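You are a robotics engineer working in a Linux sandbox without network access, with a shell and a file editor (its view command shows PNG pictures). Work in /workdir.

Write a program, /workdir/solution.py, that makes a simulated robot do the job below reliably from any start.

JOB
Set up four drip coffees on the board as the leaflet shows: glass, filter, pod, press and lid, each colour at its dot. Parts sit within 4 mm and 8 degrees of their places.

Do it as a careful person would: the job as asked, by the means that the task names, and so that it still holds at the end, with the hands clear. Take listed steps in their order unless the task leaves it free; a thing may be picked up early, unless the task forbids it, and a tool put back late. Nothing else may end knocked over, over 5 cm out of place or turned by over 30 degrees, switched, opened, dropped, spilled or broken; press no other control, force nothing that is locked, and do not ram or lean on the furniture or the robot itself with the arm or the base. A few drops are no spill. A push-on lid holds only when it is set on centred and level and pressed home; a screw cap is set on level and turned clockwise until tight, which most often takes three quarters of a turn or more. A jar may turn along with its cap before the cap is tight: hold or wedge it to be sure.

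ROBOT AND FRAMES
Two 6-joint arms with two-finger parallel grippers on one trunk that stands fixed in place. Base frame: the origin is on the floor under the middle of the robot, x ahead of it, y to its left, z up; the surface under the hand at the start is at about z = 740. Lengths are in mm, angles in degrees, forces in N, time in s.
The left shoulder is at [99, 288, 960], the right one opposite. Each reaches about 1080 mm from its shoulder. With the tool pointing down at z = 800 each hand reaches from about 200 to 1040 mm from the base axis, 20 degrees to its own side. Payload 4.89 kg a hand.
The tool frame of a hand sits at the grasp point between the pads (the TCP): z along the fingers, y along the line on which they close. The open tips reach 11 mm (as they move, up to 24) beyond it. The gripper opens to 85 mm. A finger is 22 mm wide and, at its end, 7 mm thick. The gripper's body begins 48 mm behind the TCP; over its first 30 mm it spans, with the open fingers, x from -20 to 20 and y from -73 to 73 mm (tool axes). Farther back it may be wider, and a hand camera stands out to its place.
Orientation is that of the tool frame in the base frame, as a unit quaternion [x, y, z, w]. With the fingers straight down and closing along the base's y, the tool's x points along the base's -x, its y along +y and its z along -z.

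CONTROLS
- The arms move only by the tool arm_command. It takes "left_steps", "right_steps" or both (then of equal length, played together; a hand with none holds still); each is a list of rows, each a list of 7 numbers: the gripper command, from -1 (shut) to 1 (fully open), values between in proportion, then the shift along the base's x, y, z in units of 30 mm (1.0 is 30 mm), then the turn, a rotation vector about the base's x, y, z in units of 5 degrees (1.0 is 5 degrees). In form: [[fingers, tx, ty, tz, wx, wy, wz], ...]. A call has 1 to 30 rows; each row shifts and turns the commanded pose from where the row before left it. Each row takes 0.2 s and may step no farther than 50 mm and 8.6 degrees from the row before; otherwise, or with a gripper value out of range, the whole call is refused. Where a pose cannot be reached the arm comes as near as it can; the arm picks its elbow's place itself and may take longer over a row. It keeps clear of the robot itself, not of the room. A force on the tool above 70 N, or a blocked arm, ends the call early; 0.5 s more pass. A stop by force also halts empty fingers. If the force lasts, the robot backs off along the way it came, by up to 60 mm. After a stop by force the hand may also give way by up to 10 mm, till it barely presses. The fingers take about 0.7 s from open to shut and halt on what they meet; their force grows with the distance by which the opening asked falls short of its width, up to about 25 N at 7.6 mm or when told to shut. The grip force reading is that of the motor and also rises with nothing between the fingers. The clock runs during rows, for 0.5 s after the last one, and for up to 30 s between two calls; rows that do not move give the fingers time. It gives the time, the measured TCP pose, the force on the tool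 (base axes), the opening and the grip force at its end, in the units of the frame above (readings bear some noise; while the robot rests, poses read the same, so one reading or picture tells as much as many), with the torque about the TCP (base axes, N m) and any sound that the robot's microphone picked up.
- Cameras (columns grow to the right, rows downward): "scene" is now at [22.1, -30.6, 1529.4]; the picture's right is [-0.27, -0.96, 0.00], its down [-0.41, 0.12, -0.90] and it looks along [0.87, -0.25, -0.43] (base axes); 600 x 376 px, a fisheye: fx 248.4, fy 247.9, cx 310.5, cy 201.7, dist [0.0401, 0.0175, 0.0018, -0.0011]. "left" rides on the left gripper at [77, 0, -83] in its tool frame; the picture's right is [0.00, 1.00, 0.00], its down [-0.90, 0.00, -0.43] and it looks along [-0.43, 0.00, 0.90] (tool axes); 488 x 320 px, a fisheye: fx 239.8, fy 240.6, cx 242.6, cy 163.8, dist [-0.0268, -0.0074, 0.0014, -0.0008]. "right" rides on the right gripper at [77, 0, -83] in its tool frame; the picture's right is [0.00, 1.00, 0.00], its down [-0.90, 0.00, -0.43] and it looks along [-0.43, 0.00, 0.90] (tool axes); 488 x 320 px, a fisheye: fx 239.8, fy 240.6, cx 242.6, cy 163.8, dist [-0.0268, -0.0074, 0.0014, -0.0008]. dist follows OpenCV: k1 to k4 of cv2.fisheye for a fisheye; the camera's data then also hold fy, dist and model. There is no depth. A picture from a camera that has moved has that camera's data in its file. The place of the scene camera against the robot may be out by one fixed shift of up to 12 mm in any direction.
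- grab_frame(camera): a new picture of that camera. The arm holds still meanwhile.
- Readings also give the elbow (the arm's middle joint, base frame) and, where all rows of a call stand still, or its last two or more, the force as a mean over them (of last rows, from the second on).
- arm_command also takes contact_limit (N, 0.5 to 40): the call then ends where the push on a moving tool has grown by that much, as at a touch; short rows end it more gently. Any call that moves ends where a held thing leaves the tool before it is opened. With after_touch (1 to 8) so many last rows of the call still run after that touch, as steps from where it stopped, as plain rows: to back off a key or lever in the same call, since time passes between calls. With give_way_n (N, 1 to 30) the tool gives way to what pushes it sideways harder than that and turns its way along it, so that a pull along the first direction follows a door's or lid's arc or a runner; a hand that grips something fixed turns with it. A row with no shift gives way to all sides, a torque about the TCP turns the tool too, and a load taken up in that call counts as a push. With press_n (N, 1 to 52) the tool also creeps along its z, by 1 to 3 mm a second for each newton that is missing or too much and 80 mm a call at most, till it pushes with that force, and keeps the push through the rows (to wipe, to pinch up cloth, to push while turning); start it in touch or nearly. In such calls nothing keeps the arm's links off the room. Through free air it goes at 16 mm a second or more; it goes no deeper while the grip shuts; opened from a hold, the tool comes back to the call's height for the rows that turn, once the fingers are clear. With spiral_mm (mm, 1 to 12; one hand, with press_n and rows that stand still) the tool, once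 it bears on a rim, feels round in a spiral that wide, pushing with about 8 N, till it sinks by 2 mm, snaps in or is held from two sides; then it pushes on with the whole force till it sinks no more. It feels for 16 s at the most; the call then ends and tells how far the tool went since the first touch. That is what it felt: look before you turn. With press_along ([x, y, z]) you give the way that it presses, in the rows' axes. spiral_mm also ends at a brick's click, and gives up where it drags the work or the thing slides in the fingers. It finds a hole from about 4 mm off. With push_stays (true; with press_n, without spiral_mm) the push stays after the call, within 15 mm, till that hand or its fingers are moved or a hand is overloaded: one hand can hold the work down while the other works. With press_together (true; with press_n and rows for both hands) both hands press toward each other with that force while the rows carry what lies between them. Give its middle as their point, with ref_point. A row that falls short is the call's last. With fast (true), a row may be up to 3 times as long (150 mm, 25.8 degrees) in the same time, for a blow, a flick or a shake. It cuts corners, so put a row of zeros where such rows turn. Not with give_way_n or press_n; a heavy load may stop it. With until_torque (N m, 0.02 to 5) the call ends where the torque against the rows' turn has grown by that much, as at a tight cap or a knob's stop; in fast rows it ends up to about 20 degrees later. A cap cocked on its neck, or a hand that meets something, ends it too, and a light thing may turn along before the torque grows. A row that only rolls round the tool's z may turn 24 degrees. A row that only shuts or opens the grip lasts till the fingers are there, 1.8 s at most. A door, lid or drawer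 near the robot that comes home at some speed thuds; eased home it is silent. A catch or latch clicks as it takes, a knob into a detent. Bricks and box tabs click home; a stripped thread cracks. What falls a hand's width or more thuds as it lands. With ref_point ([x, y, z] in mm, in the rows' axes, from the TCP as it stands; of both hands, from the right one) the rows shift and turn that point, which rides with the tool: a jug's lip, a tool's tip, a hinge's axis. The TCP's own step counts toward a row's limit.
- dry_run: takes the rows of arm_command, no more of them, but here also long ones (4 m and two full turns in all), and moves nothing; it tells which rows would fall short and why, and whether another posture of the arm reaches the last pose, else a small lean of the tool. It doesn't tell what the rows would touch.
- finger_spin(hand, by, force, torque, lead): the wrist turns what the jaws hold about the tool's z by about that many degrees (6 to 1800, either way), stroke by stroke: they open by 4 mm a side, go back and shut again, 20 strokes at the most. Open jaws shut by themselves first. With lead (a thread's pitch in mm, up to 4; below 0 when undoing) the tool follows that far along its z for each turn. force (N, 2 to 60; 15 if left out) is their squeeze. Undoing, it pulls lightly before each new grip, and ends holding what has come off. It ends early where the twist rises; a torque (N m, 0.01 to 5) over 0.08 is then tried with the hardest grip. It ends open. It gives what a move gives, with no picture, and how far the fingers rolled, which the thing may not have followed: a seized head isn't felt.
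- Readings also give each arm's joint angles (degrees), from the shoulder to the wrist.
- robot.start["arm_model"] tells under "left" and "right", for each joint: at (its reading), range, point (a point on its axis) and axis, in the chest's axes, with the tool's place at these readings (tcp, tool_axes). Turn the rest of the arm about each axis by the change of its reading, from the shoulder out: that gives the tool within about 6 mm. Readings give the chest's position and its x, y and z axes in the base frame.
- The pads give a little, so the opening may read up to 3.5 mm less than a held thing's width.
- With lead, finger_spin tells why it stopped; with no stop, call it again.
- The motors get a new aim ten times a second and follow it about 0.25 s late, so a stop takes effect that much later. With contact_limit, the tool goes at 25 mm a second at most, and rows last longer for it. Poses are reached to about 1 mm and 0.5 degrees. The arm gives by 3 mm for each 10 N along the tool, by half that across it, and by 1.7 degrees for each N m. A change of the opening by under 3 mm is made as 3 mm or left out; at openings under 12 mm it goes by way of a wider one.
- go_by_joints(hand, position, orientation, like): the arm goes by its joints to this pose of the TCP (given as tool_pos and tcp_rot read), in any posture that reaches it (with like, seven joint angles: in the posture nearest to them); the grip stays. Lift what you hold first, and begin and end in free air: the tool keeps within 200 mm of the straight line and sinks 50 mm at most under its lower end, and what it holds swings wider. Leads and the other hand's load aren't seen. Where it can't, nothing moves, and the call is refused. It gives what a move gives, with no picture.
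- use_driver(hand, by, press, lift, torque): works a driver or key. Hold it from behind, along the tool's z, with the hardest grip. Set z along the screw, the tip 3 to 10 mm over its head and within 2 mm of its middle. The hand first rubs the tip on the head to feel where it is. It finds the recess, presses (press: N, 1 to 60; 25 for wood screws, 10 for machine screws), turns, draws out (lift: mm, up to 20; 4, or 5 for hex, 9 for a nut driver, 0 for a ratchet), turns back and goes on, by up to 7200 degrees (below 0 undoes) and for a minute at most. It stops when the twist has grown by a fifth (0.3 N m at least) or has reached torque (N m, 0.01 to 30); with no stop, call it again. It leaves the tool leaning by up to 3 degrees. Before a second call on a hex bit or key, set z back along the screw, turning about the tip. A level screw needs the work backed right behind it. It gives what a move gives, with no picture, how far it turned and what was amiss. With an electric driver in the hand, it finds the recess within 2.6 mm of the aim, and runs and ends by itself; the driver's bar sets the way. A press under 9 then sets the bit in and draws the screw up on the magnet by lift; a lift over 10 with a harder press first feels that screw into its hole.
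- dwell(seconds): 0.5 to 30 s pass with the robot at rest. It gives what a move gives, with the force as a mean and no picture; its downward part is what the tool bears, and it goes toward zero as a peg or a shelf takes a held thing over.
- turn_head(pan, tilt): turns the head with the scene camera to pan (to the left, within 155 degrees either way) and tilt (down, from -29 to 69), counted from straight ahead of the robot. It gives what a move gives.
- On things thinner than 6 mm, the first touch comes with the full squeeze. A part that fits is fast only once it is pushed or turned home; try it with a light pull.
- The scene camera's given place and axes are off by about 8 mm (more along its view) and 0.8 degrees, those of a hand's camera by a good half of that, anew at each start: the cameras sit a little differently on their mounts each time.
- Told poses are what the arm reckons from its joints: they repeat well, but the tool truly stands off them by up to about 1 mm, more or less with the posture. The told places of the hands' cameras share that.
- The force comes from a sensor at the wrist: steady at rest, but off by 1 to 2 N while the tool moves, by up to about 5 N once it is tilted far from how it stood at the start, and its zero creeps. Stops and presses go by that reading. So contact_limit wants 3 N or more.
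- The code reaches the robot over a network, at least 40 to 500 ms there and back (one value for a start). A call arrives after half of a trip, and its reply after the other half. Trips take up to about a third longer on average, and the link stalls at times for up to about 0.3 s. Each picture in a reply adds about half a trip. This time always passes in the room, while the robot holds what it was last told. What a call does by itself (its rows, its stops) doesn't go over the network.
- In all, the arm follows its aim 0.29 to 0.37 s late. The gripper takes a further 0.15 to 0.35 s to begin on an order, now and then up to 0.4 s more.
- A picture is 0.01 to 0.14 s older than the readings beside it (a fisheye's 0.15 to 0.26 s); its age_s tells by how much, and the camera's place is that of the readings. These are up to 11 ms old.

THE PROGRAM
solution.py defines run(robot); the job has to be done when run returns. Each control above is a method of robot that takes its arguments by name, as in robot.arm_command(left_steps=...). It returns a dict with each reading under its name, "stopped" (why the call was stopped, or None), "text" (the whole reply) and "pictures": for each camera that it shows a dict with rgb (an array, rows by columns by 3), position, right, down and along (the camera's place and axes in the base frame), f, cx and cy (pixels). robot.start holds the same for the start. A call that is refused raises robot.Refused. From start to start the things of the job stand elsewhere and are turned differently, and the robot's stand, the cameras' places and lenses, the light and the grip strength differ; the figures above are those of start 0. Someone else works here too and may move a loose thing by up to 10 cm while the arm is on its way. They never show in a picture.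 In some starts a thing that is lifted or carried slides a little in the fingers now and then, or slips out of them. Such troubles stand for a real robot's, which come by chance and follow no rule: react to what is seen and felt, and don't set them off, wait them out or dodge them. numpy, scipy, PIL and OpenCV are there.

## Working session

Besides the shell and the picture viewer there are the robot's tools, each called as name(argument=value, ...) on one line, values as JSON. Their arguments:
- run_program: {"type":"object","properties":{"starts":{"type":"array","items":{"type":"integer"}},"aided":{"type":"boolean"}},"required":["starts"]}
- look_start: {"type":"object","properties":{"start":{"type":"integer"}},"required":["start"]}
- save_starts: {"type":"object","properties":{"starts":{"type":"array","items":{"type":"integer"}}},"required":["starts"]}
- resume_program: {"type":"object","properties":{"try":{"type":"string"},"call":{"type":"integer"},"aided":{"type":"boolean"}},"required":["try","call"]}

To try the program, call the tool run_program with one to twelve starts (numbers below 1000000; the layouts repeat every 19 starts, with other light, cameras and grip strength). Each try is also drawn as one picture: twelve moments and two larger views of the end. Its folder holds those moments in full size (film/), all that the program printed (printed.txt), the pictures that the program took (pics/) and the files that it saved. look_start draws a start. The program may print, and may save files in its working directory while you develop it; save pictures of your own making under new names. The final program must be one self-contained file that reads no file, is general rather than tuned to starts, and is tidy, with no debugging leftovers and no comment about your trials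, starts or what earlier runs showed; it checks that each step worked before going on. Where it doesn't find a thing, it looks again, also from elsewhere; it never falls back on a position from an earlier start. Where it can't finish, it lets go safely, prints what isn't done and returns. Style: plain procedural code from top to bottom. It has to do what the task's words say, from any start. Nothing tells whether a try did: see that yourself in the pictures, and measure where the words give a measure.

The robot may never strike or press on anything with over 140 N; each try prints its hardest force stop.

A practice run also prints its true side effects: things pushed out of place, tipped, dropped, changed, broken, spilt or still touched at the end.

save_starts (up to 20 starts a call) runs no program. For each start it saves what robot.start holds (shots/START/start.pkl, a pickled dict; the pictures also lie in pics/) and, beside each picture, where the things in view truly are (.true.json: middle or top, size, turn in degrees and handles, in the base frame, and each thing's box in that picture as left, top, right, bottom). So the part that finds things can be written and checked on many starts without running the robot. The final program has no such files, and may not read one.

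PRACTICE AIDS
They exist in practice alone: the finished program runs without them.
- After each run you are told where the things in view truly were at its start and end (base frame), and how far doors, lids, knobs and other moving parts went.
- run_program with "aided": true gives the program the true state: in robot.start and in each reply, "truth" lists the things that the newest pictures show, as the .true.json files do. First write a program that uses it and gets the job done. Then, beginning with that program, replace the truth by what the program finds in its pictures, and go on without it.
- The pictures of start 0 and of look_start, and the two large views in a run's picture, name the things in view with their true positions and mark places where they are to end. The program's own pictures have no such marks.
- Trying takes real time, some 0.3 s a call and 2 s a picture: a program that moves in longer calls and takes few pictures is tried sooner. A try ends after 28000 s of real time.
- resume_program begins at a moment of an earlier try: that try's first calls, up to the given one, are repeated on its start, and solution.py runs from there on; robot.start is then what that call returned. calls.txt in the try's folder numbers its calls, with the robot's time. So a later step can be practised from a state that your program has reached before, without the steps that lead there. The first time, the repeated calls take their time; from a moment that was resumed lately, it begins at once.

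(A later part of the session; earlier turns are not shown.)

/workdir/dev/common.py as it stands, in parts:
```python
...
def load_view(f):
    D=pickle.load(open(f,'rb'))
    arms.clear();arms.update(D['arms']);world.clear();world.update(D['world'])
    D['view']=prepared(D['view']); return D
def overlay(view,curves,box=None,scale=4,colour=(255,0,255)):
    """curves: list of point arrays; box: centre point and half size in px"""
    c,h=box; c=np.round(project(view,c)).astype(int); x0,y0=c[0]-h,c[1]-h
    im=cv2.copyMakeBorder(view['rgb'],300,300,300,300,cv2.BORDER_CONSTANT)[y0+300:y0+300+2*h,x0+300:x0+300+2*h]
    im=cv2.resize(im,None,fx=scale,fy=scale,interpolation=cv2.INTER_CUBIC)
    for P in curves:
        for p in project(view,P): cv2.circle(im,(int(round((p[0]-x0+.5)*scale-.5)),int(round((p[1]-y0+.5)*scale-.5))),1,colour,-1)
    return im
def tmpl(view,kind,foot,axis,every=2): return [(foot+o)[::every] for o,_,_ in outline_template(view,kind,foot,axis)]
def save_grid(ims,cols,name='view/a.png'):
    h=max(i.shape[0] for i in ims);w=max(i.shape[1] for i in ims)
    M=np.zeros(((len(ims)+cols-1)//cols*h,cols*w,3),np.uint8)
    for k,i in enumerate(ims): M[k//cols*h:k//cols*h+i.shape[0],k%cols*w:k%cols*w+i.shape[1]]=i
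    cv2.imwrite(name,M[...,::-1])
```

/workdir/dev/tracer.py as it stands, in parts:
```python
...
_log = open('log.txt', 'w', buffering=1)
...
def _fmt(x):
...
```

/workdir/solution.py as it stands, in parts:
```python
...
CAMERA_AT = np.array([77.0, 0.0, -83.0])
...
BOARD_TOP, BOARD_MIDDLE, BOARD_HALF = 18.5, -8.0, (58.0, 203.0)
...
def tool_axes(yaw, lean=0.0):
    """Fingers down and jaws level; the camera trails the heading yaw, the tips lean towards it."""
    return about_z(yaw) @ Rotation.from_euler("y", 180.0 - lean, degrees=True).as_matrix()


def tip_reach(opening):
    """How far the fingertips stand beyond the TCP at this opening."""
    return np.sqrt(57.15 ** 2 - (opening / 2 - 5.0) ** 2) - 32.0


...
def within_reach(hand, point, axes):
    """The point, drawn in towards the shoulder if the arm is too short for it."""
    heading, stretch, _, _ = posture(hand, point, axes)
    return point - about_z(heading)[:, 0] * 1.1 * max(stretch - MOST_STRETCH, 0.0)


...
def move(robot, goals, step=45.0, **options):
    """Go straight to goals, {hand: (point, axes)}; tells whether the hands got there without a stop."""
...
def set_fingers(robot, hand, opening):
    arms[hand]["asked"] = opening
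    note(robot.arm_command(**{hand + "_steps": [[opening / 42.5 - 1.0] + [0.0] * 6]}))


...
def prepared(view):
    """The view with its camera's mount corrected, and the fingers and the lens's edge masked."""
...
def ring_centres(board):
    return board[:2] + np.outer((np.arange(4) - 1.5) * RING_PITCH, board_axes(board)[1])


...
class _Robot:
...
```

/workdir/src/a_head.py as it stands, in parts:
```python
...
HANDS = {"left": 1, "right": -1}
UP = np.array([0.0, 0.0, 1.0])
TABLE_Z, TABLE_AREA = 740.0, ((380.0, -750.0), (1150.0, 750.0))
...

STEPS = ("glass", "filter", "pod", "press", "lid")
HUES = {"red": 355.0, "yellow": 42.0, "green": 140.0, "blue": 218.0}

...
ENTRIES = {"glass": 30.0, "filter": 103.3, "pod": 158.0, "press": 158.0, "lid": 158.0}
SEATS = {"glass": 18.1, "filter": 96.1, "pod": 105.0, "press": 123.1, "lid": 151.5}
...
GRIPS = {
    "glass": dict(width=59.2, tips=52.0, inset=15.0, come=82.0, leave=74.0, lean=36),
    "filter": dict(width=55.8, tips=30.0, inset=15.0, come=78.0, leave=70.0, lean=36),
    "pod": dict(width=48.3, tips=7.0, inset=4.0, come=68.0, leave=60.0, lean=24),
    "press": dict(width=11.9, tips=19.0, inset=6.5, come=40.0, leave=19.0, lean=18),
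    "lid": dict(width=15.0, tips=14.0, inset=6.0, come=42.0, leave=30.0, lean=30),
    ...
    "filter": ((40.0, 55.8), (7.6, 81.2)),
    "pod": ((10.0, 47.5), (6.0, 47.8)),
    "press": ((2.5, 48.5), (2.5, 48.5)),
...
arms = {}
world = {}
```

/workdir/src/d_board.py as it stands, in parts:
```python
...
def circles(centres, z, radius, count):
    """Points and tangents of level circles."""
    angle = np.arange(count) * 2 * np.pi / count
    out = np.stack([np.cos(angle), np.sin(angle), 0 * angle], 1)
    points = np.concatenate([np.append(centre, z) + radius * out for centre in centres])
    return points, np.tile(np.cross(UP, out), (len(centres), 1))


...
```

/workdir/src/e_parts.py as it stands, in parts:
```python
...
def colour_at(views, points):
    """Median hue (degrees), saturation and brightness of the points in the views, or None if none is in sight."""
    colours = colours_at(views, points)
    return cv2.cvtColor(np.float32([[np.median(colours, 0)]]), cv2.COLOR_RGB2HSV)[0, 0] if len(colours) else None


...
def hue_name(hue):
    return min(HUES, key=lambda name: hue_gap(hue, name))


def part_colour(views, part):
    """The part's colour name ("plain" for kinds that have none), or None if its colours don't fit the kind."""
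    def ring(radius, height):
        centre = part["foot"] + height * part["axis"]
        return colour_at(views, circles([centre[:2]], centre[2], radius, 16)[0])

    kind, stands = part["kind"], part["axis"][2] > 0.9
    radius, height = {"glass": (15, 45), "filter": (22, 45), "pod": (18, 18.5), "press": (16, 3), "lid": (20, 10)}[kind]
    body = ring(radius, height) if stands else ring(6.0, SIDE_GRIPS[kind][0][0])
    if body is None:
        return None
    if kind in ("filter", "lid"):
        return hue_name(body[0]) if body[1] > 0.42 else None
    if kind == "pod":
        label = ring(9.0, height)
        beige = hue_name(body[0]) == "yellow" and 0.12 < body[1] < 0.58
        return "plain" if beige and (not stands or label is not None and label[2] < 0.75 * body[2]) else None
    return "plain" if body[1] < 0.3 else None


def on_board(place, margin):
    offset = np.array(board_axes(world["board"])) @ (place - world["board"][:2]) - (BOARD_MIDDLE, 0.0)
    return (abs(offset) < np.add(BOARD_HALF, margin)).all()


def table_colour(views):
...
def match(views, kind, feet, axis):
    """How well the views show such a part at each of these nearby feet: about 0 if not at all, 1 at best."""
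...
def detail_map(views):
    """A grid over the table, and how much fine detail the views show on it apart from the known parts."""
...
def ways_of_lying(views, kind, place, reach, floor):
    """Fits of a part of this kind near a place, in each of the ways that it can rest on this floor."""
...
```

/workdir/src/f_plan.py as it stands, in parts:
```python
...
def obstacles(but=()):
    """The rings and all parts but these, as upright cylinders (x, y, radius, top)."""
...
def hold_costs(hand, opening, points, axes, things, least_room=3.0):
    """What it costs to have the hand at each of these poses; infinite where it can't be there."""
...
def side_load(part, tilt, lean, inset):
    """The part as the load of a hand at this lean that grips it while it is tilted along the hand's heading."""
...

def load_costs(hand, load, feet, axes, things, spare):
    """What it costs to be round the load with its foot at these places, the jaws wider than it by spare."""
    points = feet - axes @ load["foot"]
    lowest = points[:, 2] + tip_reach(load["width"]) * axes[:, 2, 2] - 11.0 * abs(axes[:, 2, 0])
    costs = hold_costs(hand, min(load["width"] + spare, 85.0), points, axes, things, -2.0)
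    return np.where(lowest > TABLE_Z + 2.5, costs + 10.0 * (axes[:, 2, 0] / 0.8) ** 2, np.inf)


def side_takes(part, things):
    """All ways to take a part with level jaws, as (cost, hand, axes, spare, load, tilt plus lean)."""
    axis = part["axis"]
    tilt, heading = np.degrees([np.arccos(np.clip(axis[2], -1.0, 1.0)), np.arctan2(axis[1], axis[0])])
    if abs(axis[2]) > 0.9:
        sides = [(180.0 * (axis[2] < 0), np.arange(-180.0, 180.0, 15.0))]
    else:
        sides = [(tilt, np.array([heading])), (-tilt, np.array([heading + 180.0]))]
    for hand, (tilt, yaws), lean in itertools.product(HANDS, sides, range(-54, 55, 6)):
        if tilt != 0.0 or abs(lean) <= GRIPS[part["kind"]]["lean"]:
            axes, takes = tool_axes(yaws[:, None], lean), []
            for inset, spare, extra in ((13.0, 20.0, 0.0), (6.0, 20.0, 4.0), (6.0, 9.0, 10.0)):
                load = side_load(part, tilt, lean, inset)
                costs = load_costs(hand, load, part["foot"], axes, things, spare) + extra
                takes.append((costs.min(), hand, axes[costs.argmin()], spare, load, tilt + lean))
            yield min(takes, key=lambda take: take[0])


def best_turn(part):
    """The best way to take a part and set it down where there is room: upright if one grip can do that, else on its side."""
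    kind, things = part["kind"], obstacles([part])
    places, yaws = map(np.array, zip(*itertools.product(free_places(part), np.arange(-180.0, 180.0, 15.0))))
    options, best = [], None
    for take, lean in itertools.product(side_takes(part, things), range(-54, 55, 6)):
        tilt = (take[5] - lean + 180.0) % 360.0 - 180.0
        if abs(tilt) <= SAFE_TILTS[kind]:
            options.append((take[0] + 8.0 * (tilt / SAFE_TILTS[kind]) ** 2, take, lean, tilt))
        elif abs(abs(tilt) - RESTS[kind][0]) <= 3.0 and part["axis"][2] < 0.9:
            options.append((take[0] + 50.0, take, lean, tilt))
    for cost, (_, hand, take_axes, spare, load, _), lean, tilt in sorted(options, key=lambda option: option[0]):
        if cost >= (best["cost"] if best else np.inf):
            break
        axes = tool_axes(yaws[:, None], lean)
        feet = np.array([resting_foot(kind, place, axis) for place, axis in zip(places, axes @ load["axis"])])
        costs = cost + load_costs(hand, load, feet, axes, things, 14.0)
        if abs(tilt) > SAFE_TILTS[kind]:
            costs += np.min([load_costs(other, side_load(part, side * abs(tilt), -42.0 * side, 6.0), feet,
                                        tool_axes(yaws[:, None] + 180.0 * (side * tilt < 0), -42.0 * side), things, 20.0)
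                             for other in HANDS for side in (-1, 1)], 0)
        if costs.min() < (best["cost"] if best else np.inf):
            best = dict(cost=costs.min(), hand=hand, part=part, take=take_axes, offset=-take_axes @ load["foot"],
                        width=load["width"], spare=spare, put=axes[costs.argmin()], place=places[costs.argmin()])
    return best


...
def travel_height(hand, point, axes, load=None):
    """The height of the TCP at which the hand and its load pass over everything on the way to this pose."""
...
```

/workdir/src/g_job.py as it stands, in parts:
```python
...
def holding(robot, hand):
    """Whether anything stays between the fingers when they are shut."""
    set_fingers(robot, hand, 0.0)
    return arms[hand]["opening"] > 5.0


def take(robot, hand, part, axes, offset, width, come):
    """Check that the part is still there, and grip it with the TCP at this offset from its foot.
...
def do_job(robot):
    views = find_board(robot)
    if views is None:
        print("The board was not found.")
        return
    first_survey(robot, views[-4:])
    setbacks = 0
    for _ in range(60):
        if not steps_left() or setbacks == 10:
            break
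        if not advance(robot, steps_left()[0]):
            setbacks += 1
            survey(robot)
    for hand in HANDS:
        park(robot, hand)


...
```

```bash
cd /workdir && python3 - <<'E'
p='src/a_head.py'; s=open(p).read()
s=s.replace('"pod": ((10.0, 47.5), (6.0, 47.8)),','"pod": ((10.0, 47.5), (3.5, 47.8)),')
s=s.replace('''
STEPS = (''','''
MOST_ROUNDS, MOST_SETBACKS = 80, 12
STEPS = (''')
open(p,'w').write(s)
p='src/g_job.py'; s=open(p).read()
s=s.replace("range(60):","range(MOST_ROUNDS):").replace("setbacks == 10","setbacks == MOST_SETBACKS")
open(p,'w').write(s)
p='src/f_plan.py'; s=open(p).read()
a=s.index('def load_costs'); b=s.index('def best_turn')
s=s[:a]+'''def load_costs(hand, load, feet, axes, things, spare):
    """What it costs to be round the load with its foot at these places, the jaws wider than it by spare."""
    points, opening = feet - axes @ load["foot"], min(load["width"] + spare, 85.0)
    lowest = points[:, 2] - abs(axes[:, 2]) @ (11.0, opening / 2 + 7.0, tip_reach(load["width"]))
    costs = hold_costs(hand, opening, points, axes, things, -2.0) + 60.0 * (1.0 + axes[:, 2, 2]) ** 2
    return np.where((lowest > TABLE_Z + 2.5) & (axes[:, 2, 2] < -0.55), costs + 40.0 * abs(axes[:, 2, 1]), np.inf)


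def side_takes(part, things):
    """All ways to take a part across its axis, as (cost, hand, axes, spare, load, tilt plus lean)."""
    kind, axis = part["kind"], part["axis"]
    tilt, heading = np.degrees([np.arccos(np.clip(axis[2], -1.0, 1.0)), np.arctan2(axis[1], axis[0])])
    if abs(axis[2]) > 0.9:
        sides, rolls = [(180.0 * (axis[2] < 0), heading)], np.arange(-180.0, 180.0, 15.0)
    else:
        sides, rolls = [(tilt, heading), (-tilt, heading + 180.0)], np.arange(-24.0, 25.0, 8.0)
    rolls = Rotation.from_rotvec(np.outer(rolls, axis), degrees=True).as_matrix()
    for hand, (tilt, yaw), lean in itertools.product(HANDS, sides, range(-54, 55, 6)):
        if tilt != 0.0 or abs(lean) <= GRIPS[kind]["lean"]:
            axes, takes = rolls @ tool_axes(yaw, lean), []
            for inset, spare, extra in ((13.0, 20.0, 0.0), (6.0, 20.0, 4.0), (5.0, 9.0, 12.0)):
                load = side_load(part, tilt, lean, inset)
                costs = load_costs(hand, load, part["foot"], axes, things, spare) + extra
                costs[abs(axes[:, 2, 1]) > 0.3 * spare / (inset + 9.0) + 0.03] = np.inf
                takes.append((costs.min(), hand, axes[costs.argmin()], spare, load, tilt + lean))
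            yield min(takes, key=lambda take: take[0])


'''+s[b:]
open(p,'w').write(s)
E
cat > dev/drop.py <<'E'


# ================= practice harness: lets go of parts in mid-air to practise the recovery
MOST_ROUNDS, MOST_SETBACKS = 150, 30
_put = put
_dr = {'rng': None, 'n': 0, 'done': set()}
def put(robot, hand, load, axes, slot):
    if _dr['rng'] is None: _dr['rng'] = np.random.default_rng(int(abs(world['board'][0] * 1000)))
    rng = _dr['rng']; key = (load['kind'], slot)
    if key not in _dr['done'] and rng.random() < 0.42:
        _dr['done'].add(key)
        point = np.append(ring_centres(world['board'])[slot], TABLE_Z + ENTRIES[load['kind']]) - axes @ load['foot']
        start, ax = arms[hand]['aim']
        share = rng.uniform(0.1, 0.6) if rng.random() < 0.25 else 0.0
        h = travel_height(hand, point, axes, load) if share else min(travel_height(hand, point, axes, load), start[2] + 110)
        at = np.append((start + share * (point - start))[:2], h)
        yaw = np.degrees(np.arctan2(-ax[0, 1], ax[1, 1])); lean = np.degrees(np.arcsin(-ax[2, 0]))
        for _ in range(30):
            to = tool_axes(yaw + rng.uniform(-70, 70), rng.choice([-1, 1]) * rng.uniform(25, 54))
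            if abs(np.degrees(np.arcsin(-to[2, 0])) - lean) > 30 and hold_costs(hand, 85.0, at[None], to[None], obstacles(), 20.0)[0] < np.inf: break
        else: to = ax
        if move(robot, {hand: (within_reach(hand, np.append(start[:2], h), ax), ax)}) and move(robot, {hand: (within_reach(hand, at, to), to)}):
            set_fingers(robot, hand, 85.0)
            _log.write('DROP %s at %s\n' % (load['kind'], _fmt(at)))
        holding(robot, hand)
        return None
    _dr['done'].add(key)
    return _put(robot, hand, load, axes, slot)
E
cat > dev/build.sh <<'E'
#!/bin/bash
cd /workdir; cat src/*.py > solution.py
if [ "$1" != final ]; then cat dev/tracer.py >> solution.py; fi
if [ "$1" = drop ]; then cat dev/drop.py >> solution.py; fi
python3 -m py_compile solution.py && wc -l solution.py
E
dev/build.sh drop && python3 dev/t_turn.py; python3 -m pyflakes solution.py 2>/dev/null | head
```

```text
1583 solution.py
009_start119 0.3s glass r c17 take(-73, -36) put(0, 48) tilt4 at[800, -310] sp20 [('r', (-15, 0)), ('r', (60, 0))]
009_start120 0.3s glass r c21 take(-59, -30) put(0, 54) tilt4 at[780, -290] sp20 [('r', (0, 0)), ('r', (-75, 0))]
009_start121 1.0s glass r c65 take(-67, -18) put(-75, -18) tilt88 at[840, -430] sp20 [('r', (0, 0)), ('r', (-75, 0))]
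009_start121 0.4s glass r c11 take(105, -42) put(-15, 42) tilt4 at[840, -430] sp20 [('r', (-15, 0)), ('r', (60, 0))]
008_start110 0.3s glass l c85 take(-119, 0) put(0, 0) tilt88 at[840, 290] sp20 [('l', (-30, 30))]
008_start110 0.2s glass l c11 take(0, 42) put(60, -42) tilt4 at[780, 250] sp20 [('l', (0, 0)), ('l', (75, 0))]
009_start113 1.2s filter l c61 take(-45, 36) put(75, -42) tilt102 at[800, 330] sp20 [('r', (0, 0)), ('r', (-75, 0))]
009_start113 0.3s filter l c15 take(-105, -48) put(0, 42) tilt12 at[860, 310] sp20 [('l', (-75, 0)), ('l', (0, 0))]
009_start118 0.6s pod r c69 take(0, 42) put(-15, -48) tilt90 at[660, -370] sp20 [('r', (135, 0)), ('r', (-135, 0))]
009_start118 0.5s pod r c6 take(-15, 30) put(-15, -30) tilt30 at[700, -450] sp20 [('r', (-15, 0)), ('r', (60, 0))]
```

run_program(starts=[123,124,125,126], aided=true)

```text
start 123: the program ran to its end; ended at 136 s after 66 calls; force stops 0; side effects: none; picture: runs/010_start123/film.png
truly, at the start (base frame, mm): coffee glass middle [903.0, 148.0, 783.0], turned 36.0 degrees; drip filter middle [744.0, -356.0, 771.0], turned 91.0 degrees; coffee pod middle [638.0, 426.0, 749.0], turned 22.0 degrees; filter press middle [613.0, 14.0, 756.0], turned 134.0 degrees; filter lid middle [727.0, -456.0, 754.0], turned -124.0 degrees; coffee glass middle [913.0, -300.0, 783.0], turned -33.0 degrees; drip filter middle [765.0, 285.0, 771.0], turned -53.0 degrees; coffee pod middle [639.0, 301.0, 749.0], turned 1.0 degrees; filter press middle [639.0, -153.0, 756.0], turned -92.0 degrees; filter lid middle [627.0, -362.0, 754.0], turned -89.0 degrees; coffee glass middle [912.0, 362.0, 783.0], turned -48.0 degrees; drip filter middle [601.0, -562.0, 771.0], turned -71.0 degrees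; coffee pod middle [607.0, 232.0, 749.0], turned -170.0 degrees; filter press middle [560.0, -150.0, 756.0], turned 17.0 degrees; filter lid middle [889.0, 22.0, 754.0], turned 144.0 degrees; coffee glass middle [845.0, -397.0, 783.0], turned -16.0 degrees
truly, at the end (base frame, mm): coffee glass middle [884.0, 23.0, 769.0], turned -166.0 degrees; drip filter middle [744.0, -356.0, 771.0], turned 91.0 degrees; coffee pod middle [638.0, 426.0, 749.0], turned 22.0 degrees; filter press middle [613.0, 14.0, 756.0], turned 134.0 degrees; filter lid middle [727.0, -456.0, 754.0], turned -124.0 degrees; coffee glass middle [913.0, -300.0, 783.0], turned -33.0 degrees; drip filter middle [765.0, 285.0, 771.0], turned -53.0 degrees; coffee pod middle [639.0, 301.0, 749.0], turned 1.0 degrees; filter press middle [639.0, -153.0, 756.0], turned -92.0 degrees; filter lid middle [627.0, -362.0, 754.0], turned -89.0 degrees; coffee glass middle [912.0, 362.0, 783.0], turned -48.0 degrees; drip filter middle [601.0, -562.0, 771.0], turned -71.0 degrees; coffee pod middle [607.0, 232.0, 749.0], turned -170.0 degrees; filter press middle [560.0, -150.0, 756.0], turned 17.0 degrees; filter lid middle [835.0, 8.0, 754.0], turned 132.0 degrees; coffee glass middle [845.0, -397.0, 783.0], turned -16.0 degrees
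: r = f(*a, **k)
             ~^^^^^^^^^
  File "solution.py", line 1201, in find_lacking
    part = identify([without(view, blocks) for view in nearest_views(views, place)], lacking(), place, 36.0)
  File "solution.py", line 1523, in g
    try: r = f(*a, **k)
             ~^^^^^^^^^
  File "solution.py", line 852, in identify
    floors = [TABLE_Z] * (not on_board(place, -10.0)) + [TABLE_Z + BOARD_TOP] * on_board(place, 10.0)
                                                        ~~~~~~~~~~~~~~~~~~~~~~^~~~~~~~~~~~~~~~~~~~~~~
TypeError: can't multiply sequence by non-int of type 'numpy.bool'

start 124: the program ran to its end; ended at 114 s after 66 calls; force stops 0; side effects: none; picture: runs/010_start124/film.png
truly, at the start (base frame, mm): coffee glass middle [883.0, 281.0, 783.0], turned 170.0 degrees; drip filter middle [726.0, -243.0, 771.0], turned -180.0 degrees; coffee pod middle [644.0, 460.0, 749.0], turned 53.0 degrees; filter press middle [617.0, 107.0, 756.0], turned -166.0 degrees; filter lid middle [615.0, -358.0, 754.0], turned -83.0 degrees; coffee glass middle [863.0, -178.0, 783.0], turned 55.0 degrees; drip filter middle [783.0, 368.0, 771.0], turned 173.0 degrees; coffee pod middle [557.0, 398.0, 749.0], turned -166.0 degrees; filter press middle [587.0, 31.0, 756.0], turned -102.0 degrees; filter lid middle [614.0, -263.0, 754.0], turned -103.0 degrees; coffee glass middle [969.0, 448.0, 783.0], turned 165.0 degrees; drip filter middle [773.0, -357.0, 771.0], turned -59.0 degrees; coffee pod middle [618.0, 318.0, 749.0], turned 173.0 degrees; filter press middle [623.0, -61.0, 756.0], turned 18.0 degrees; filter lid middle [892.0, 123.0, 754.0], turned -92.0 degrees; coffee glass middle [900.0, -289.0, 783.0], turned 142.0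 degrees
truly, at the end (base frame, mm): coffee glass middle [883.0, 281.0, 783.0], turned 170.0 degrees; drip filter middle [726.0, -243.0, 771.0], turned -180.0 degrees; coffee pod middle [644.0, 460.0, 749.0], turned 53.0 degrees; filter press middle [617.0, 107.0, 756.0], turned -166.0 degrees; filter lid middle [615.0, -358.0, 754.0], turned -83.0 degrees; coffee glass middle [863.0, -178.0, 783.0], turned 55.0 degrees; drip filter middle [783.0, 368.0, 771.0], turned 173.0 degrees; coffee pod middle [557.0, 398.0, 749.0], turned -166.0 degrees; filter press middle [587.0, 31.0, 756.0], turned -102.0 degrees; filter lid middle [614.0, -263.0, 754.0], turned -103.0 degrees; coffee glass middle [1062.0, 559.0, 769.0], turned 142.0 degrees; drip filter middle [773.0, -357.0, 771.0], turned -59.0 degrees; coffee pod middle [618.0, 318.0, 749.0], turned 173.0 degrees; filter press middle [623.0, -61.0, 756.0], turned 18.0 degrees; filter lid middle [892.0, 123.0, 754.0], turned -92.0 degrees; coffee glass middle [900.0, -289.0, 783.0], turned 142.0 degrees
: r = f(*a, **k)
             ~^^^^^^^^^
  File "solution.py", line 1201, in find_lacking
    part = identify([without(view, blocks) for view in nearest_views(views, place)], lacking(), place, 36.0)
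  File "solution.py", line 1523, in g
    try: r = f(*a, **k)
             ~^^^^^^^^^
  File "solution.py", line 852, in identify
    floors = [TABLE_Z] * (not on_board(place, -10.0)) + [TABLE_Z + BOARD_TOP] * on_board(place, 10.0)
                                                        ~~~~~~~~~~~~~~~~~~~~~~^~~~~~~~~~~~~~~~~~~~~~~
TypeError: can't multiply sequence by non-int of type 'numpy.bool'

start 125: the program ran to its end; ended at 335 s after 199 calls; force stops 0; side effects: none; picture: runs/010_start125/film.png
truly, at the start (base frame, mm): coffee glass middle [769.0, 114.0, 783.0], turned 22.0 degrees; drip filter middle [571.0, -391.0, 771.0], turned -83.0 degrees; coffee pod middle [617.0, 431.0, 749.0], turned -55.0 degrees; filter press middle [475.0, -29.0, 756.0], turned 84.0 degrees; filter lid middle [537.0, -512.0, 754.0], turned -4.0 degrees; coffee glass middle [841.0, -287.0, 783.0], turned 86.0 degrees; drip filter middle [606.0, 175.0, 771.0], turned -91.0 degrees; coffee pod middle [572.0, 318.0, 749.0], turned -30.0 degrees; filter press middle [467.0, -140.0, 756.0], turned -93.0 degrees; filter lid middle [476.0, -380.0, 754.0], turned 174.0 degrees; coffee glass middle [745.0, 406.0, 783.0], turned 44.0 degrees; drip filter middle [690.0, -393.0, 771.0], turned -87.0 degrees; coffee pod middle [488.0, 242.0, 749.0], turned 167.0 degrees; filter press middle [486.0, -216.0, 756.0], turned -142.0 degrees; filter lid middle [785.0, -20.0, 754.0], turned 86.0 degrees; coffee glass middle [861.0, -465.0, 783.0], turned 124.0 degrees
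truly, at the end (base frame, mm): coffee glass middle [652.0, -52.0, 801.0], turned -4.0 degrees; drip filter middle [653.0, 46.0, 867.0], turned -39.0 degrees; coffee pod middle [617.0, 431.0, 749.0], turned -55.0 degrees; filter press middle [475.0, -29.0, 756.0], turned 84.0 degrees; filter lid middle [537.0, -512.0, 754.0], turned -4.0 degrees; coffee glass middle [652.0, -149.0, 801.0], turned 123.0 degrees; drip filter middle [564.0, 208.0, 771.0], turned -118.0 degrees; coffee pod middle [572.0, 318.0, 749.0], turned -30.0 degrees; filter press middle [467.0, -140.0, 756.0], turned -93.0 degrees; filter lid middle [476.0, -380.0, 754.0], turned 174.0 degrees; coffee glass middle [652.0, 46.0, 801.0], turned 14.0 degrees; drip filter middle [654.0, -149.0, 867.0], turned -50.0 degrees; coffee pod middle [488.0, 242.0, 749.0], turned 167.0 degrees; filter press middle [486.0, -216.0, 756.0], turned -142.0 degrees; filter lid middle [785.0, -20.0, 754.0], turned 86.0 degrees; coffee glass middle [652.0, -246.0, 801.0], turned 139.0 degrees
: r = f(*a, **k)
             ~^^^^^^^^^
  File "solution.py", line 1201, in find_lacking
    part = identify([without(view, blocks) for view in nearest_views(views, place)], lacking(), place, 36.0)
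  File "solution.py", line 1523, in g
    try: r = f(*a, **k)
             ~^^^^^^^^^
  File "solution.py", line 852, in identify
    floors = [TABLE_Z] * (not on_board(place, -10.0)) + [TABLE_Z + BOARD_TOP] * on_board(place, 10.0)
                                                        ~~~~~~~~~~~~~~~~~~~~~~^~~~~~~~~~~~~~~~~~~~~~~
TypeError: can't multiply sequence by non-int of type 'numpy.bool'

start 126: the program ran to its end; ended at 113 s after 66 calls; force stops 0; side effects: none; picture: runs/010_start126/film.png
truly, at the start (base frame, mm): coffee glass middle [833.0, 244.0, 783.0], turned 162.0 degrees; drip filter middle [687.0, -274.0, 771.0], turned -81.0 degrees; coffee pod middle [516.0, 409.0, 749.0], turned -1.0 degrees; filter press middle [505.0, 49.0, 756.0], turned -67.0 degrees; filter lid middle [546.0, -529.0, 754.0], turned 6.0 degrees; coffee glass middle [811.0, -262.0, 783.0], turned -66.0 degrees; drip filter middle [702.0, 307.0, 771.0], turned -89.0 degrees; coffee pod middle [584.0, 317.0, 749.0], turned 147.0 degrees; filter press middle [520.0, -40.0, 756.0], turned -27.0 degrees; filter lid middle [566.0, -277.0, 754.0], turned 41.0 degrees; coffee glass middle [875.0, 336.0, 783.0], turned -173.0 degrees; drip filter middle [624.0, -383.0, 771.0], turned -96.0 degrees; coffee pod middle [500.0, 273.0, 749.0], turned -97.0 degrees; filter press middle [469.0, -127.0, 756.0], turned -83.0 degrees; filter lid middle [784.0, 43.0, 754.0], turned -32.0 degrees; coffee glass middle [746.0, -486.0, 783.0], turned 143.0 degrees
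truly, at the end (base frame, mm): coffee glass middle [833.0, 244.0, 783.0], turned 162.0 degrees; drip filter middle [687.0, -274.0, 771.0], turned -81.0 degrees; coffee pod middle [516.0, 409.0, 749.0], turned -1.0 degrees; filter press middle [505.0, 49.0, 756.0], turned -67.0 degrees; filter lid middle [541.0, -534.0, 754.0], turned 6.0 degrees; coffee glass middle [811.0, -262.0, 783.0], turned -66.0 degrees; drip filter middle [702.0, 307.0, 771.0], turned -89.0 degrees; coffee pod middle [584.0, 317.0, 749.0], turned 147.0 degrees; filter press middle [520.0, -40.0, 756.0], turned -27.0 degrees; filter lid middle [566.0, -277.0, 754.0], turned 41.0 degrees; coffee glass middle [875.0, 336.0, 783.0], turned -173.0 degrees; drip filter middle [624.0, -383.0, 771.0], turned -96.0 degrees; coffee pod middle [500.0, 273.0, 749.0], turned -97.0 degrees; filter press middle [469.0, -127.0, 756.0], turned -83.0 degrees; filter lid middle [784.0, 43.0, 754.0], turned -32.0 degrees; coffee glass middle [610.0, -489.0, 769.0], turned 97.0 degrees
: r = f(*a, **k)
             ~^^^^^^^^^
  File "solution.py", line 1201, in find_lacking
    part = identify([without(view, blocks) for view in nearest_views(views, place)], lacking(), place, 36.0)
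  File "solution.py", line 1523, in g
    try: r = f(*a, **k)
             ~^^^^^^^^^
  File "solution.py", line 852, in identify
    floors = [TABLE_Z] * (not on_board(place, -10.0)) + [TABLE_Z + BOARD_TOP] * on_board(place, 10.0)
                                                        ~~~~~~~~~~~~~~~~~~~~~~^~~~~~~~~~~~~~~~~~~~~~~
TypeError: can't multiply sequence by non-int of type 'numpy.bool'
```

```bash
cd /workdir && python3 - <<'E'
p='src/e_parts.py'; s=open(p).read()
s=s.replace('''    floors = [TABLE_Z] * (not on_board(place, -10.0)) + [TABLE_Z + BOARD_TOP] * on_board(place, 10.0)
    fits = [fit for kind, floor in itertools.product(kinds, floors) for fit in ways_of_lying(views, kind, place, reach, floor)]
''','''    floors = {TABLE_Z + BOARD_TOP * on_board(place, margin) for margin in (-10.0, 10.0)}
    fits = [fit for kind in kinds for floor in floors for fit in ways_of_lying(views, kind, place, reach, floor)]
''')
open(p,'w').write(s)
p='dev/drop.py'; s=open(p).read()
s=s.replace("rng.random() < 0.42:","rng.random() < 0.42 and arms[hand]['at'][0] < 900:")
open(p,'w').write(s)
E
cat > dev/fake.py <<'E'
"""Offline flow test: python3 dev/fake.py runs/DIR first_view  (goes on from the state saved with that view; pictures are the nearest saved ones)"""
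import sys,os,glob,pickle,time
d=os.path.abspath(sys.argv[1]);n=int(sys.argv[2]);os.makedirs('/tmp/fk',exist_ok=True);os.chdir('/tmp/fk')
exec(compile(open('/workdir/solution.py').read(),'solution.py','exec'))
F={int(f[-8:-4]):pickle.load(open(f,'rb')) for f in sorted(glob.glob(d+'/v*.pkl'))}
class Fake:
    Refused=RuntimeError;start=None
    def __init__(s): s.p={h:[arms[h]['at'].copy(),arms[h]['axes'].copy(),85.] for h in HANDS};s.n=0
    def arm_command(s,**k):
        s.n+=1
        if s.n>int(sys.argv[3]): raise SystemExit
        r={'stopped':None,'text':'','clock':0}
        for h in HANDS:
            for row in k.get(h+'_steps',[]):
                assert abs(row[0])<=1 and np.linalg.norm(row[1:4])*30<=50 and np.linalg.norm(row[4:])*5<=8.6,row
                p=s.p[h];p[0]=p[0]+30*np.array(row[1:4]);p[1]=Rotation.from_rotvec(5*np.array(row[4:]),degrees=True).as_matrix()@p[1];p[2]=(row[0]+1)*42.5 or s.w
            r.update({h+'_tool_pos':s.p[h][0],h+'_tcp_rot':Rotation.from_matrix(s.p[h][1]).as_quat(),h+'_opening':s.p[h][2],h+'_wrist_force':[0,0,0]})
        return r
    def grab_frame(s,camera):
        c=s.p[camera][0]+s.p[camera][1]@CAMERA_AT
        D=min((D for k,D in F.items() if k>=n and D['view']['hand']==camera),key=lambda D:np.linalg.norm(D['view']['position']-c))
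        return {'pictures':{camera:{k:v for k,v in D['view'].items() if k not in('id',)}},'truth':D['truth']}
D=F[min(k for k in F if k>=n)];arms.update(D['arms']);world.update(D['world'])
first=[prepared(F[k]['view']) for k in F if F[k]['caller']=='look_from' and k<min(k for k in F if F[k]['caller']=='take')][-12:]
keep=dict(world);world.update(F[min(k for k in F if F[k]['caller']=='take')]['world']);bg=detail_map(first)[1];world.update(keep,background=bg)
fk=Fake();fk.w=57.;robot=_Robot(fk)
exec(sys.argv[4])
E
dev/build.sh drop; grep -n "survey\|DROP" runs/010_start12[3-6]/log.txt | cut -c1-150; n=$(grep -A12 "^> survey" runs/010_start126/log.txt | grep -m1 -o "look view[0-9]*" | tr -dc 0-9); time python3 dev/fake.py runs/010_start126 $n 80 "survey(robot);advance(robot,'glass');t=next_turn('glass');turn_over(robot,best_turn(world['loose'][-1]));world['stacks'][0].append(dict(kind='glass',colour='plain',axis=UP,foot=np.append(ring_centres(world['board'])[0],758.)));inspect(robot,0)"; grep -v "#" /tmp/fk/log.txt | grep -v look_from | cut -c1-250
```

```text
1583 solution.py
runs/010_start123/log.txt:54:DROP glass at [902.3,147.9,921.2]
runs/010_start123/log.txt:59:> survey ()
runs/010_start123/log.txt:89:    survey(robot)
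runs/010_start123/log.txt:94:  File "solution.py", line 1232, in survey
runs/010_start124/log.txt:54:DROP glass at [967.0,448.5,920.3]
runs/010_start124/log.txt:59:> survey ()
runs/010_start124/log.txt:89:    survey(robot)
runs/010_start124/log.txt:94:  File "solution.py", line 1232, in survey
runs/010_start125/log.txt:283:DROP filter at [605.5,174.7,900.4]
runs/010_start125/log.txt:288:> survey ()
runs/010_start125/log.txt:318:    survey(robot)
runs/010_start125/log.txt:323:  File "solution.py", line 1232, in survey
runs/010_start126/log.txt:54:DROP glass at [746.1,-485.5,919.4]
runs/010_start126/log.txt:59:> survey ()
runs/010_start126/log.txt:89:    survey(robot)
runs/010_start126/log.txt:94:  File "solution.py", line 1232, in survey
> survey ()
 changed_places (views4..20) -> ([636.0,-474.0] [1140.0,-552.0] [514.0,-546.0] [1112.0,-22.0] [1136.0,570.0])
 > find_lacking ( views4..20 ([636.0,-474.0] [1140.0,-552.0] [514.0,-546.0] [1112.0,-22.0] [1136.0,570.0]))
  identify ((view8 view5 view17) (glass) [636.0,-474.0] 36.00) -> {kind:glass foot:[652.9,-487.0,767.5] axis:[-0.999,-0.032,0.028] score:0.65 colour:plain}
  > examine ( {kind:glass foot:[652.9,-487.0,767.5] axis:[-0.999,-0.032,0.028] score:0.65 colour:plain})
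   look view24 look_closely glass[610, -489, 769]tilt88
   look view28 look_closely lid[541, -534, 754] glass[610, -489, 769]tilt88
   identify ((view24 view28) (glass) [610.2,-488.3] 18.00) -> {kind:glass foot:[652.7,-487.1,767.5] axis:[-0.999,-0.027,0.028] score:0.70 colour:plain}
  examine  -> True
 find_lacking  -> None
survey  -> None
next_carry (glass (0 1 2 3)) -> {cost:1.23 hand:left part:{kind:glass colour:plain foot:[875.0,338.0,740.0] axis:[0.000,0.000,1.000] score:0.75} slot:3 take:yl(7,0.0) put:yl(-15,0.0)}
> take ( left {kind:glass colour:plain foot:[875.0,338.0,740.0] axis:[0.000,0.000,1.000] score:0.75} yl(7,0.0) [-0.0,-0.0,71.6] 59.20 82.00)
 look view32 take glass[875, 336, 783]
 sight (view32 {kind:glass colour:plain foot:[875.0,338.0,740.0] axis:[0.000,0.000,1.000] score:0.75} 7.00) -> [876.9,335.7,740.0]
 look view35 take glass[875, 336, 783]
 sight (view35 {kind:glass colour:plain foot:[876.9,335.7,740.0] axis:[0.000,0.000,1.000] score:0.75} 6.00) -> [876.9,335.3,740.0]
 holding ( left) -> True
take  -> {kind:glass colour:plain foot:[0.2,0.0,72.5] axis:[0.003,0.000,-1.000] score:0.75}
DROP glass at [876.9,335.7,920.0]
holding ( left) -> True
holding ( left) -> True
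> set_down ( left {kind:glass colour:plain foot:[0.2,0.0,72.5] axis:[0.003,0.000,-1.000] score:0.75} yl(7,-0.2) [876.9,335.7] 74.00)
 lower ( left {kind:glass colour:plain foot:[0.2,0.0,72.5] axis:[0.003,0.000,-1.000] score:0.75} yl(7,-0.2) [876.9,335.7] 760.00 732.00) -> True
set_down  -> {kind:glass colour:plain foot:[876.9,335.7,740.0] axis:[-0.000,-0.000,1.000] score:0.75}
best_turn ({kind:glass colour:plain foot:[812.0,-261.0,740.0] axis:[0.000,0.000,1.000] score:0.74}) -> {cost:0.03 hand:right part:{kind:glass colour:plain foot:[812.0,-261.0,740.0] axis:[0.000,0.000,1.000] score:0.74} take:yl(-0,0.0) offset:[-0.0,0.0
best_turn ({kind:glass foot:[652.7,-487.1,767.5] axis:[-0.999,-0.027,0.028] score:0.70 colour:plain}) -> {cost:12.28 hand:right part:{kind:glass foot:[652.7,-487.1,767.5] axis:[-0.999,-0.027,0.028] score:0.70 colour:plain} take:yl(2,42.0) offset:[-59
> turn_over ( {cost:12.28 hand:right part:{kind:glass foot:[652.7,-487.1,767.5] axis:[-0.999,-0.027,0.028] score:0.70 colour:plain} take:yl(2,42.0) offset:[-59.5,-1.6,6.6] width:58.50 spare:20.00 put:yl(-90,-42.0) place:[780.0,150.0]})
 > take ( right {kind:glass foot:[652.7,-487.1,767.5] axis:[-0.999,-0.027,0.028] score:0.70 colour:plain} yl(2,42.0) [-59.5,-1.6,6.6] 58.50 78.50)
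  look view53 take lid[541, -534, 754] glass[610, -489, 769]tilt88
  sight (view53 {kind:glass foot:[652.7,-487.1,767.5] axis:[-0.999,-0.027,0.028] score:0.70 colour:plain} 7.00) -> [652.0,-487.3,767.5]
  look view56 take lid[541, -534, 754] glass[610, -489, 769]tilt88
  sight (view56 {kind:glass foot:[652.0,-487.3,767.5] axis:[-0.999,-0.027,0.028] score:0.70 colour:plain} 6.00) -> [652.0,-487.1,767.5]
  holding ( right) -> True
 take  -> {kind:glass foot:[-40.7,-0.0,45.1] axis:[0.726,0.000,-0.688] score:0.70 colour:plain}
 > set_down ( right {kind:glass foot:[-40.7,-0.0,45.1] axis:[0.726,0.000,-0.688] score:0.70 colour:plain} yl(-90,-42.0) [780.0,150.0] 72.50)
  lower ( right {kind:glass foot:[-40.7,-0.0,45.1] axis:[0.726,0.000,-0.688] score:0.70 colour:plain} yl(-90,-42.0) [780.0,146.6] 762.19 734.19) -> True
 set_down  -> {kind:glass foot:[780.0,146.6,742.2] axis:[-0.000,0.079,0.997] score:0.70 colour:plain}
 > examine ( {kind:glass foot:[780.0,146.6,742.2] axis:[-0.000,0.079,0.997] score:0.70 colour:plain})
  look view69 look_closely 
  look view71 look_closely 
  identify ((view69 view71) (glass) [780.0,150.0] 18.00) -> None
 examine  -> False
turn_over  -> False
> inspect ( 0)
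 look view74 look_closely 
 look view76 look_closely 
 fit_seat ((view74 view76) {kind:glass colour:plain axis:[0.000,0.000,1.000] foot:[653.7,-147.0,758.0]}) -> ([660.2,-150.7,757.1] [-0.001,-0.017,1.000] 0.82)
inspect  -> None
real	0m26.945s
user	0m23.461s
sys	0m1.711s
```

```bash
cd /workdir && grep -c inspect runs/010_start125/log.txt; cat > dev/t_col.py <<'E'
exec(open('/workdir/dev/common.py').read())
R={}
for d in sorted(glob.glob('runs/009_*')+glob.glob('runs/010_*')):
    for f in sorted(glob.glob(d+'/v*.pkl')):
        D=pickle.load(open(f,'rb'))
        if D['caller']=='carry_out':
            D=load_view(f);p=D['loc']['placed'];p.setdefault('axis',UP);v=D['view'];k=p['kind']
            r,h={"glass": (15, 45), "filter": (22, 45), "pod": (18, 18.5), "press": (16, 3), "lid": (20, 10)}[k]
            c=colour_at([v],circles([p['foot'][:2]],p['foot'][2]+h,r,16)[0]);l=colour_at([v],circles([p['foot'][:2]],p['foot'][2]+h,9,16)[0])
            R.setdefault(k,[]).append((part_colour([v],p)==p['colour'],*(c if c is not None else (0,0,0)),(l[2]/c[2]) if l is not None and c is not None else 0))
for k,r in R.items():
    r=np.array(r,float);print(k,len(r),r[:,0].sum(),'hue',np.percentile(r[:,1],[0,10,50,90,100]).round(0),'sat',np.percentile(r[:,2],[0,10,50,90,100]).round(2),'lab',np.percentile(r[:,4],[0,50,90,100]).round(2))
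D=load_view('runs/010_start126/v0009.pkl')
E
python3 dev/t_col.py; cat > dev/tmp.py <<'E'
exec(open('/workdir/dev/common.py').read())
ims=[]
for n in (74,76):
    D=load_view('/tmp/fk/v%04d.pkl'%n);v=D['view'];f=np.array([660.2,-150.7,757.1]);ims.append(overlay(v,tmpl(v,'glass',f,UP,1),(f+40*UP,90),3));print(match([v],'glass',f[None],UP))
save_grid(ims,2)
E
python3 dev/tmp.py
```

```text
0
glass 45 45.0 hue [ 34.  41.  47.  64. 107.] sat [0.03 0.06 0.13 0.21 0.23] lab [0.86 0.97 1.01 1.04]
filter 34 34.0 hue [  0.  10. 134. 319. 359.] sat [0.84 0.89 0.95 0.99 1.  ] lab [0.84 1.04 1.19 1.28]
pod 27 16.0 hue [ 13.  18.  49. 101. 127.] sat [0.14 0.19 0.39 0.54 0.6 ] lab [0.39 0.53 0.62 0.8 ]
press 24 22.0 hue [  0.  14. 106. 199. 207.] sat [0.1  0.15 0.2  0.25 0.31] lab [0.97 1.03 1.06 1.06]
lid 24 24.0 hue [ 43.  44. 179. 358. 360.] sat [0.6  0.65 0.78 0.82 0.84] lab [0.8  0.83 0.85 0.86]
[0.83602693]
[0.82991132]
```

View /workdir/view/a.png

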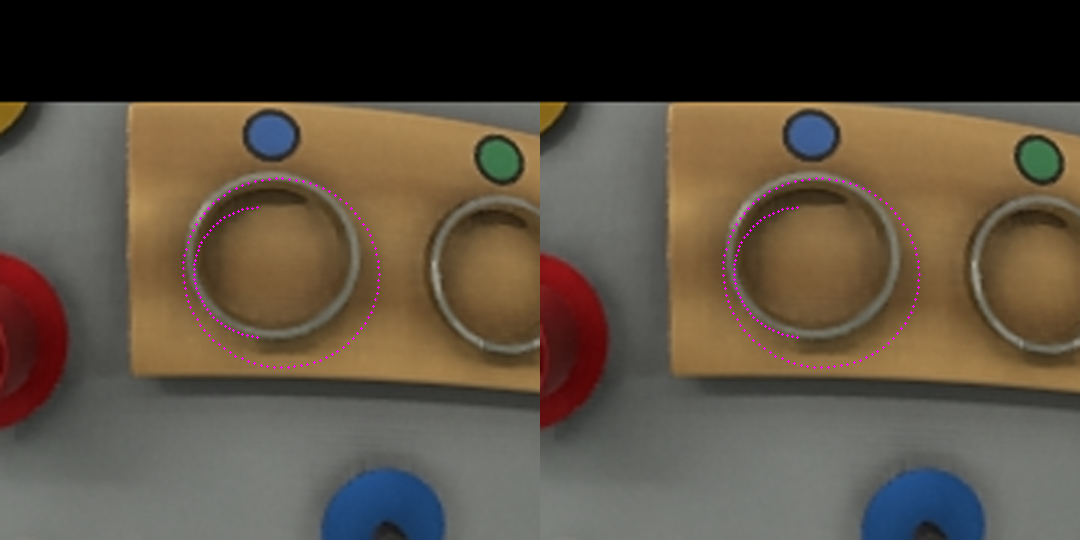

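```bash
cd /workdir && python3 - <<'E'
p='src/e_parts.py'; s=open(p).read()
a=s.index('    if body is None:\n        return None\n    if kind in ("filter", "lid")'); b=s.index('def on_board')
s=s[:a]+'''    if body is None:
        return None
    if kind in ("filter", "lid"):
        return hue_name(body[0]) if body[1] > 0.42 else None
    label = ring(9.0, height)
    labelled = label is not None and label[2] < 0.86 * body[2]
    if kind != "glass" and part["foot"][2] > TABLE_Z + SEATS["filter"]:  # tinted by the filter around it
        fits = labelled and body[1] < 0.75 if kind == "pod" else not labelled and body[1] < 0.45
    elif kind == "pod":
        fits = labelled == stands and hue_name(body[0]) == "yellow" and 0.12 < body[1] < 0.58
    else:
        fits = body[1] < 0.33
    return "plain" if fits else None


'''+s[b:]
s=s.replace('fits = labelled == stands and hue_name','fits = (labelled or not stands) and hue_name')
open(p,'w').write(s)
E
python3 dev/t_col.py | cut -c1-20; dev/build.sh drop
```

```text
glass 45 45.0 hue [ 
filter 34 34.0 hue [
pod 27 27.0 hue [ 13
press 24 24.0 hue [ 
lid 24 24.0 hue [ 43
1587 solution.py
```

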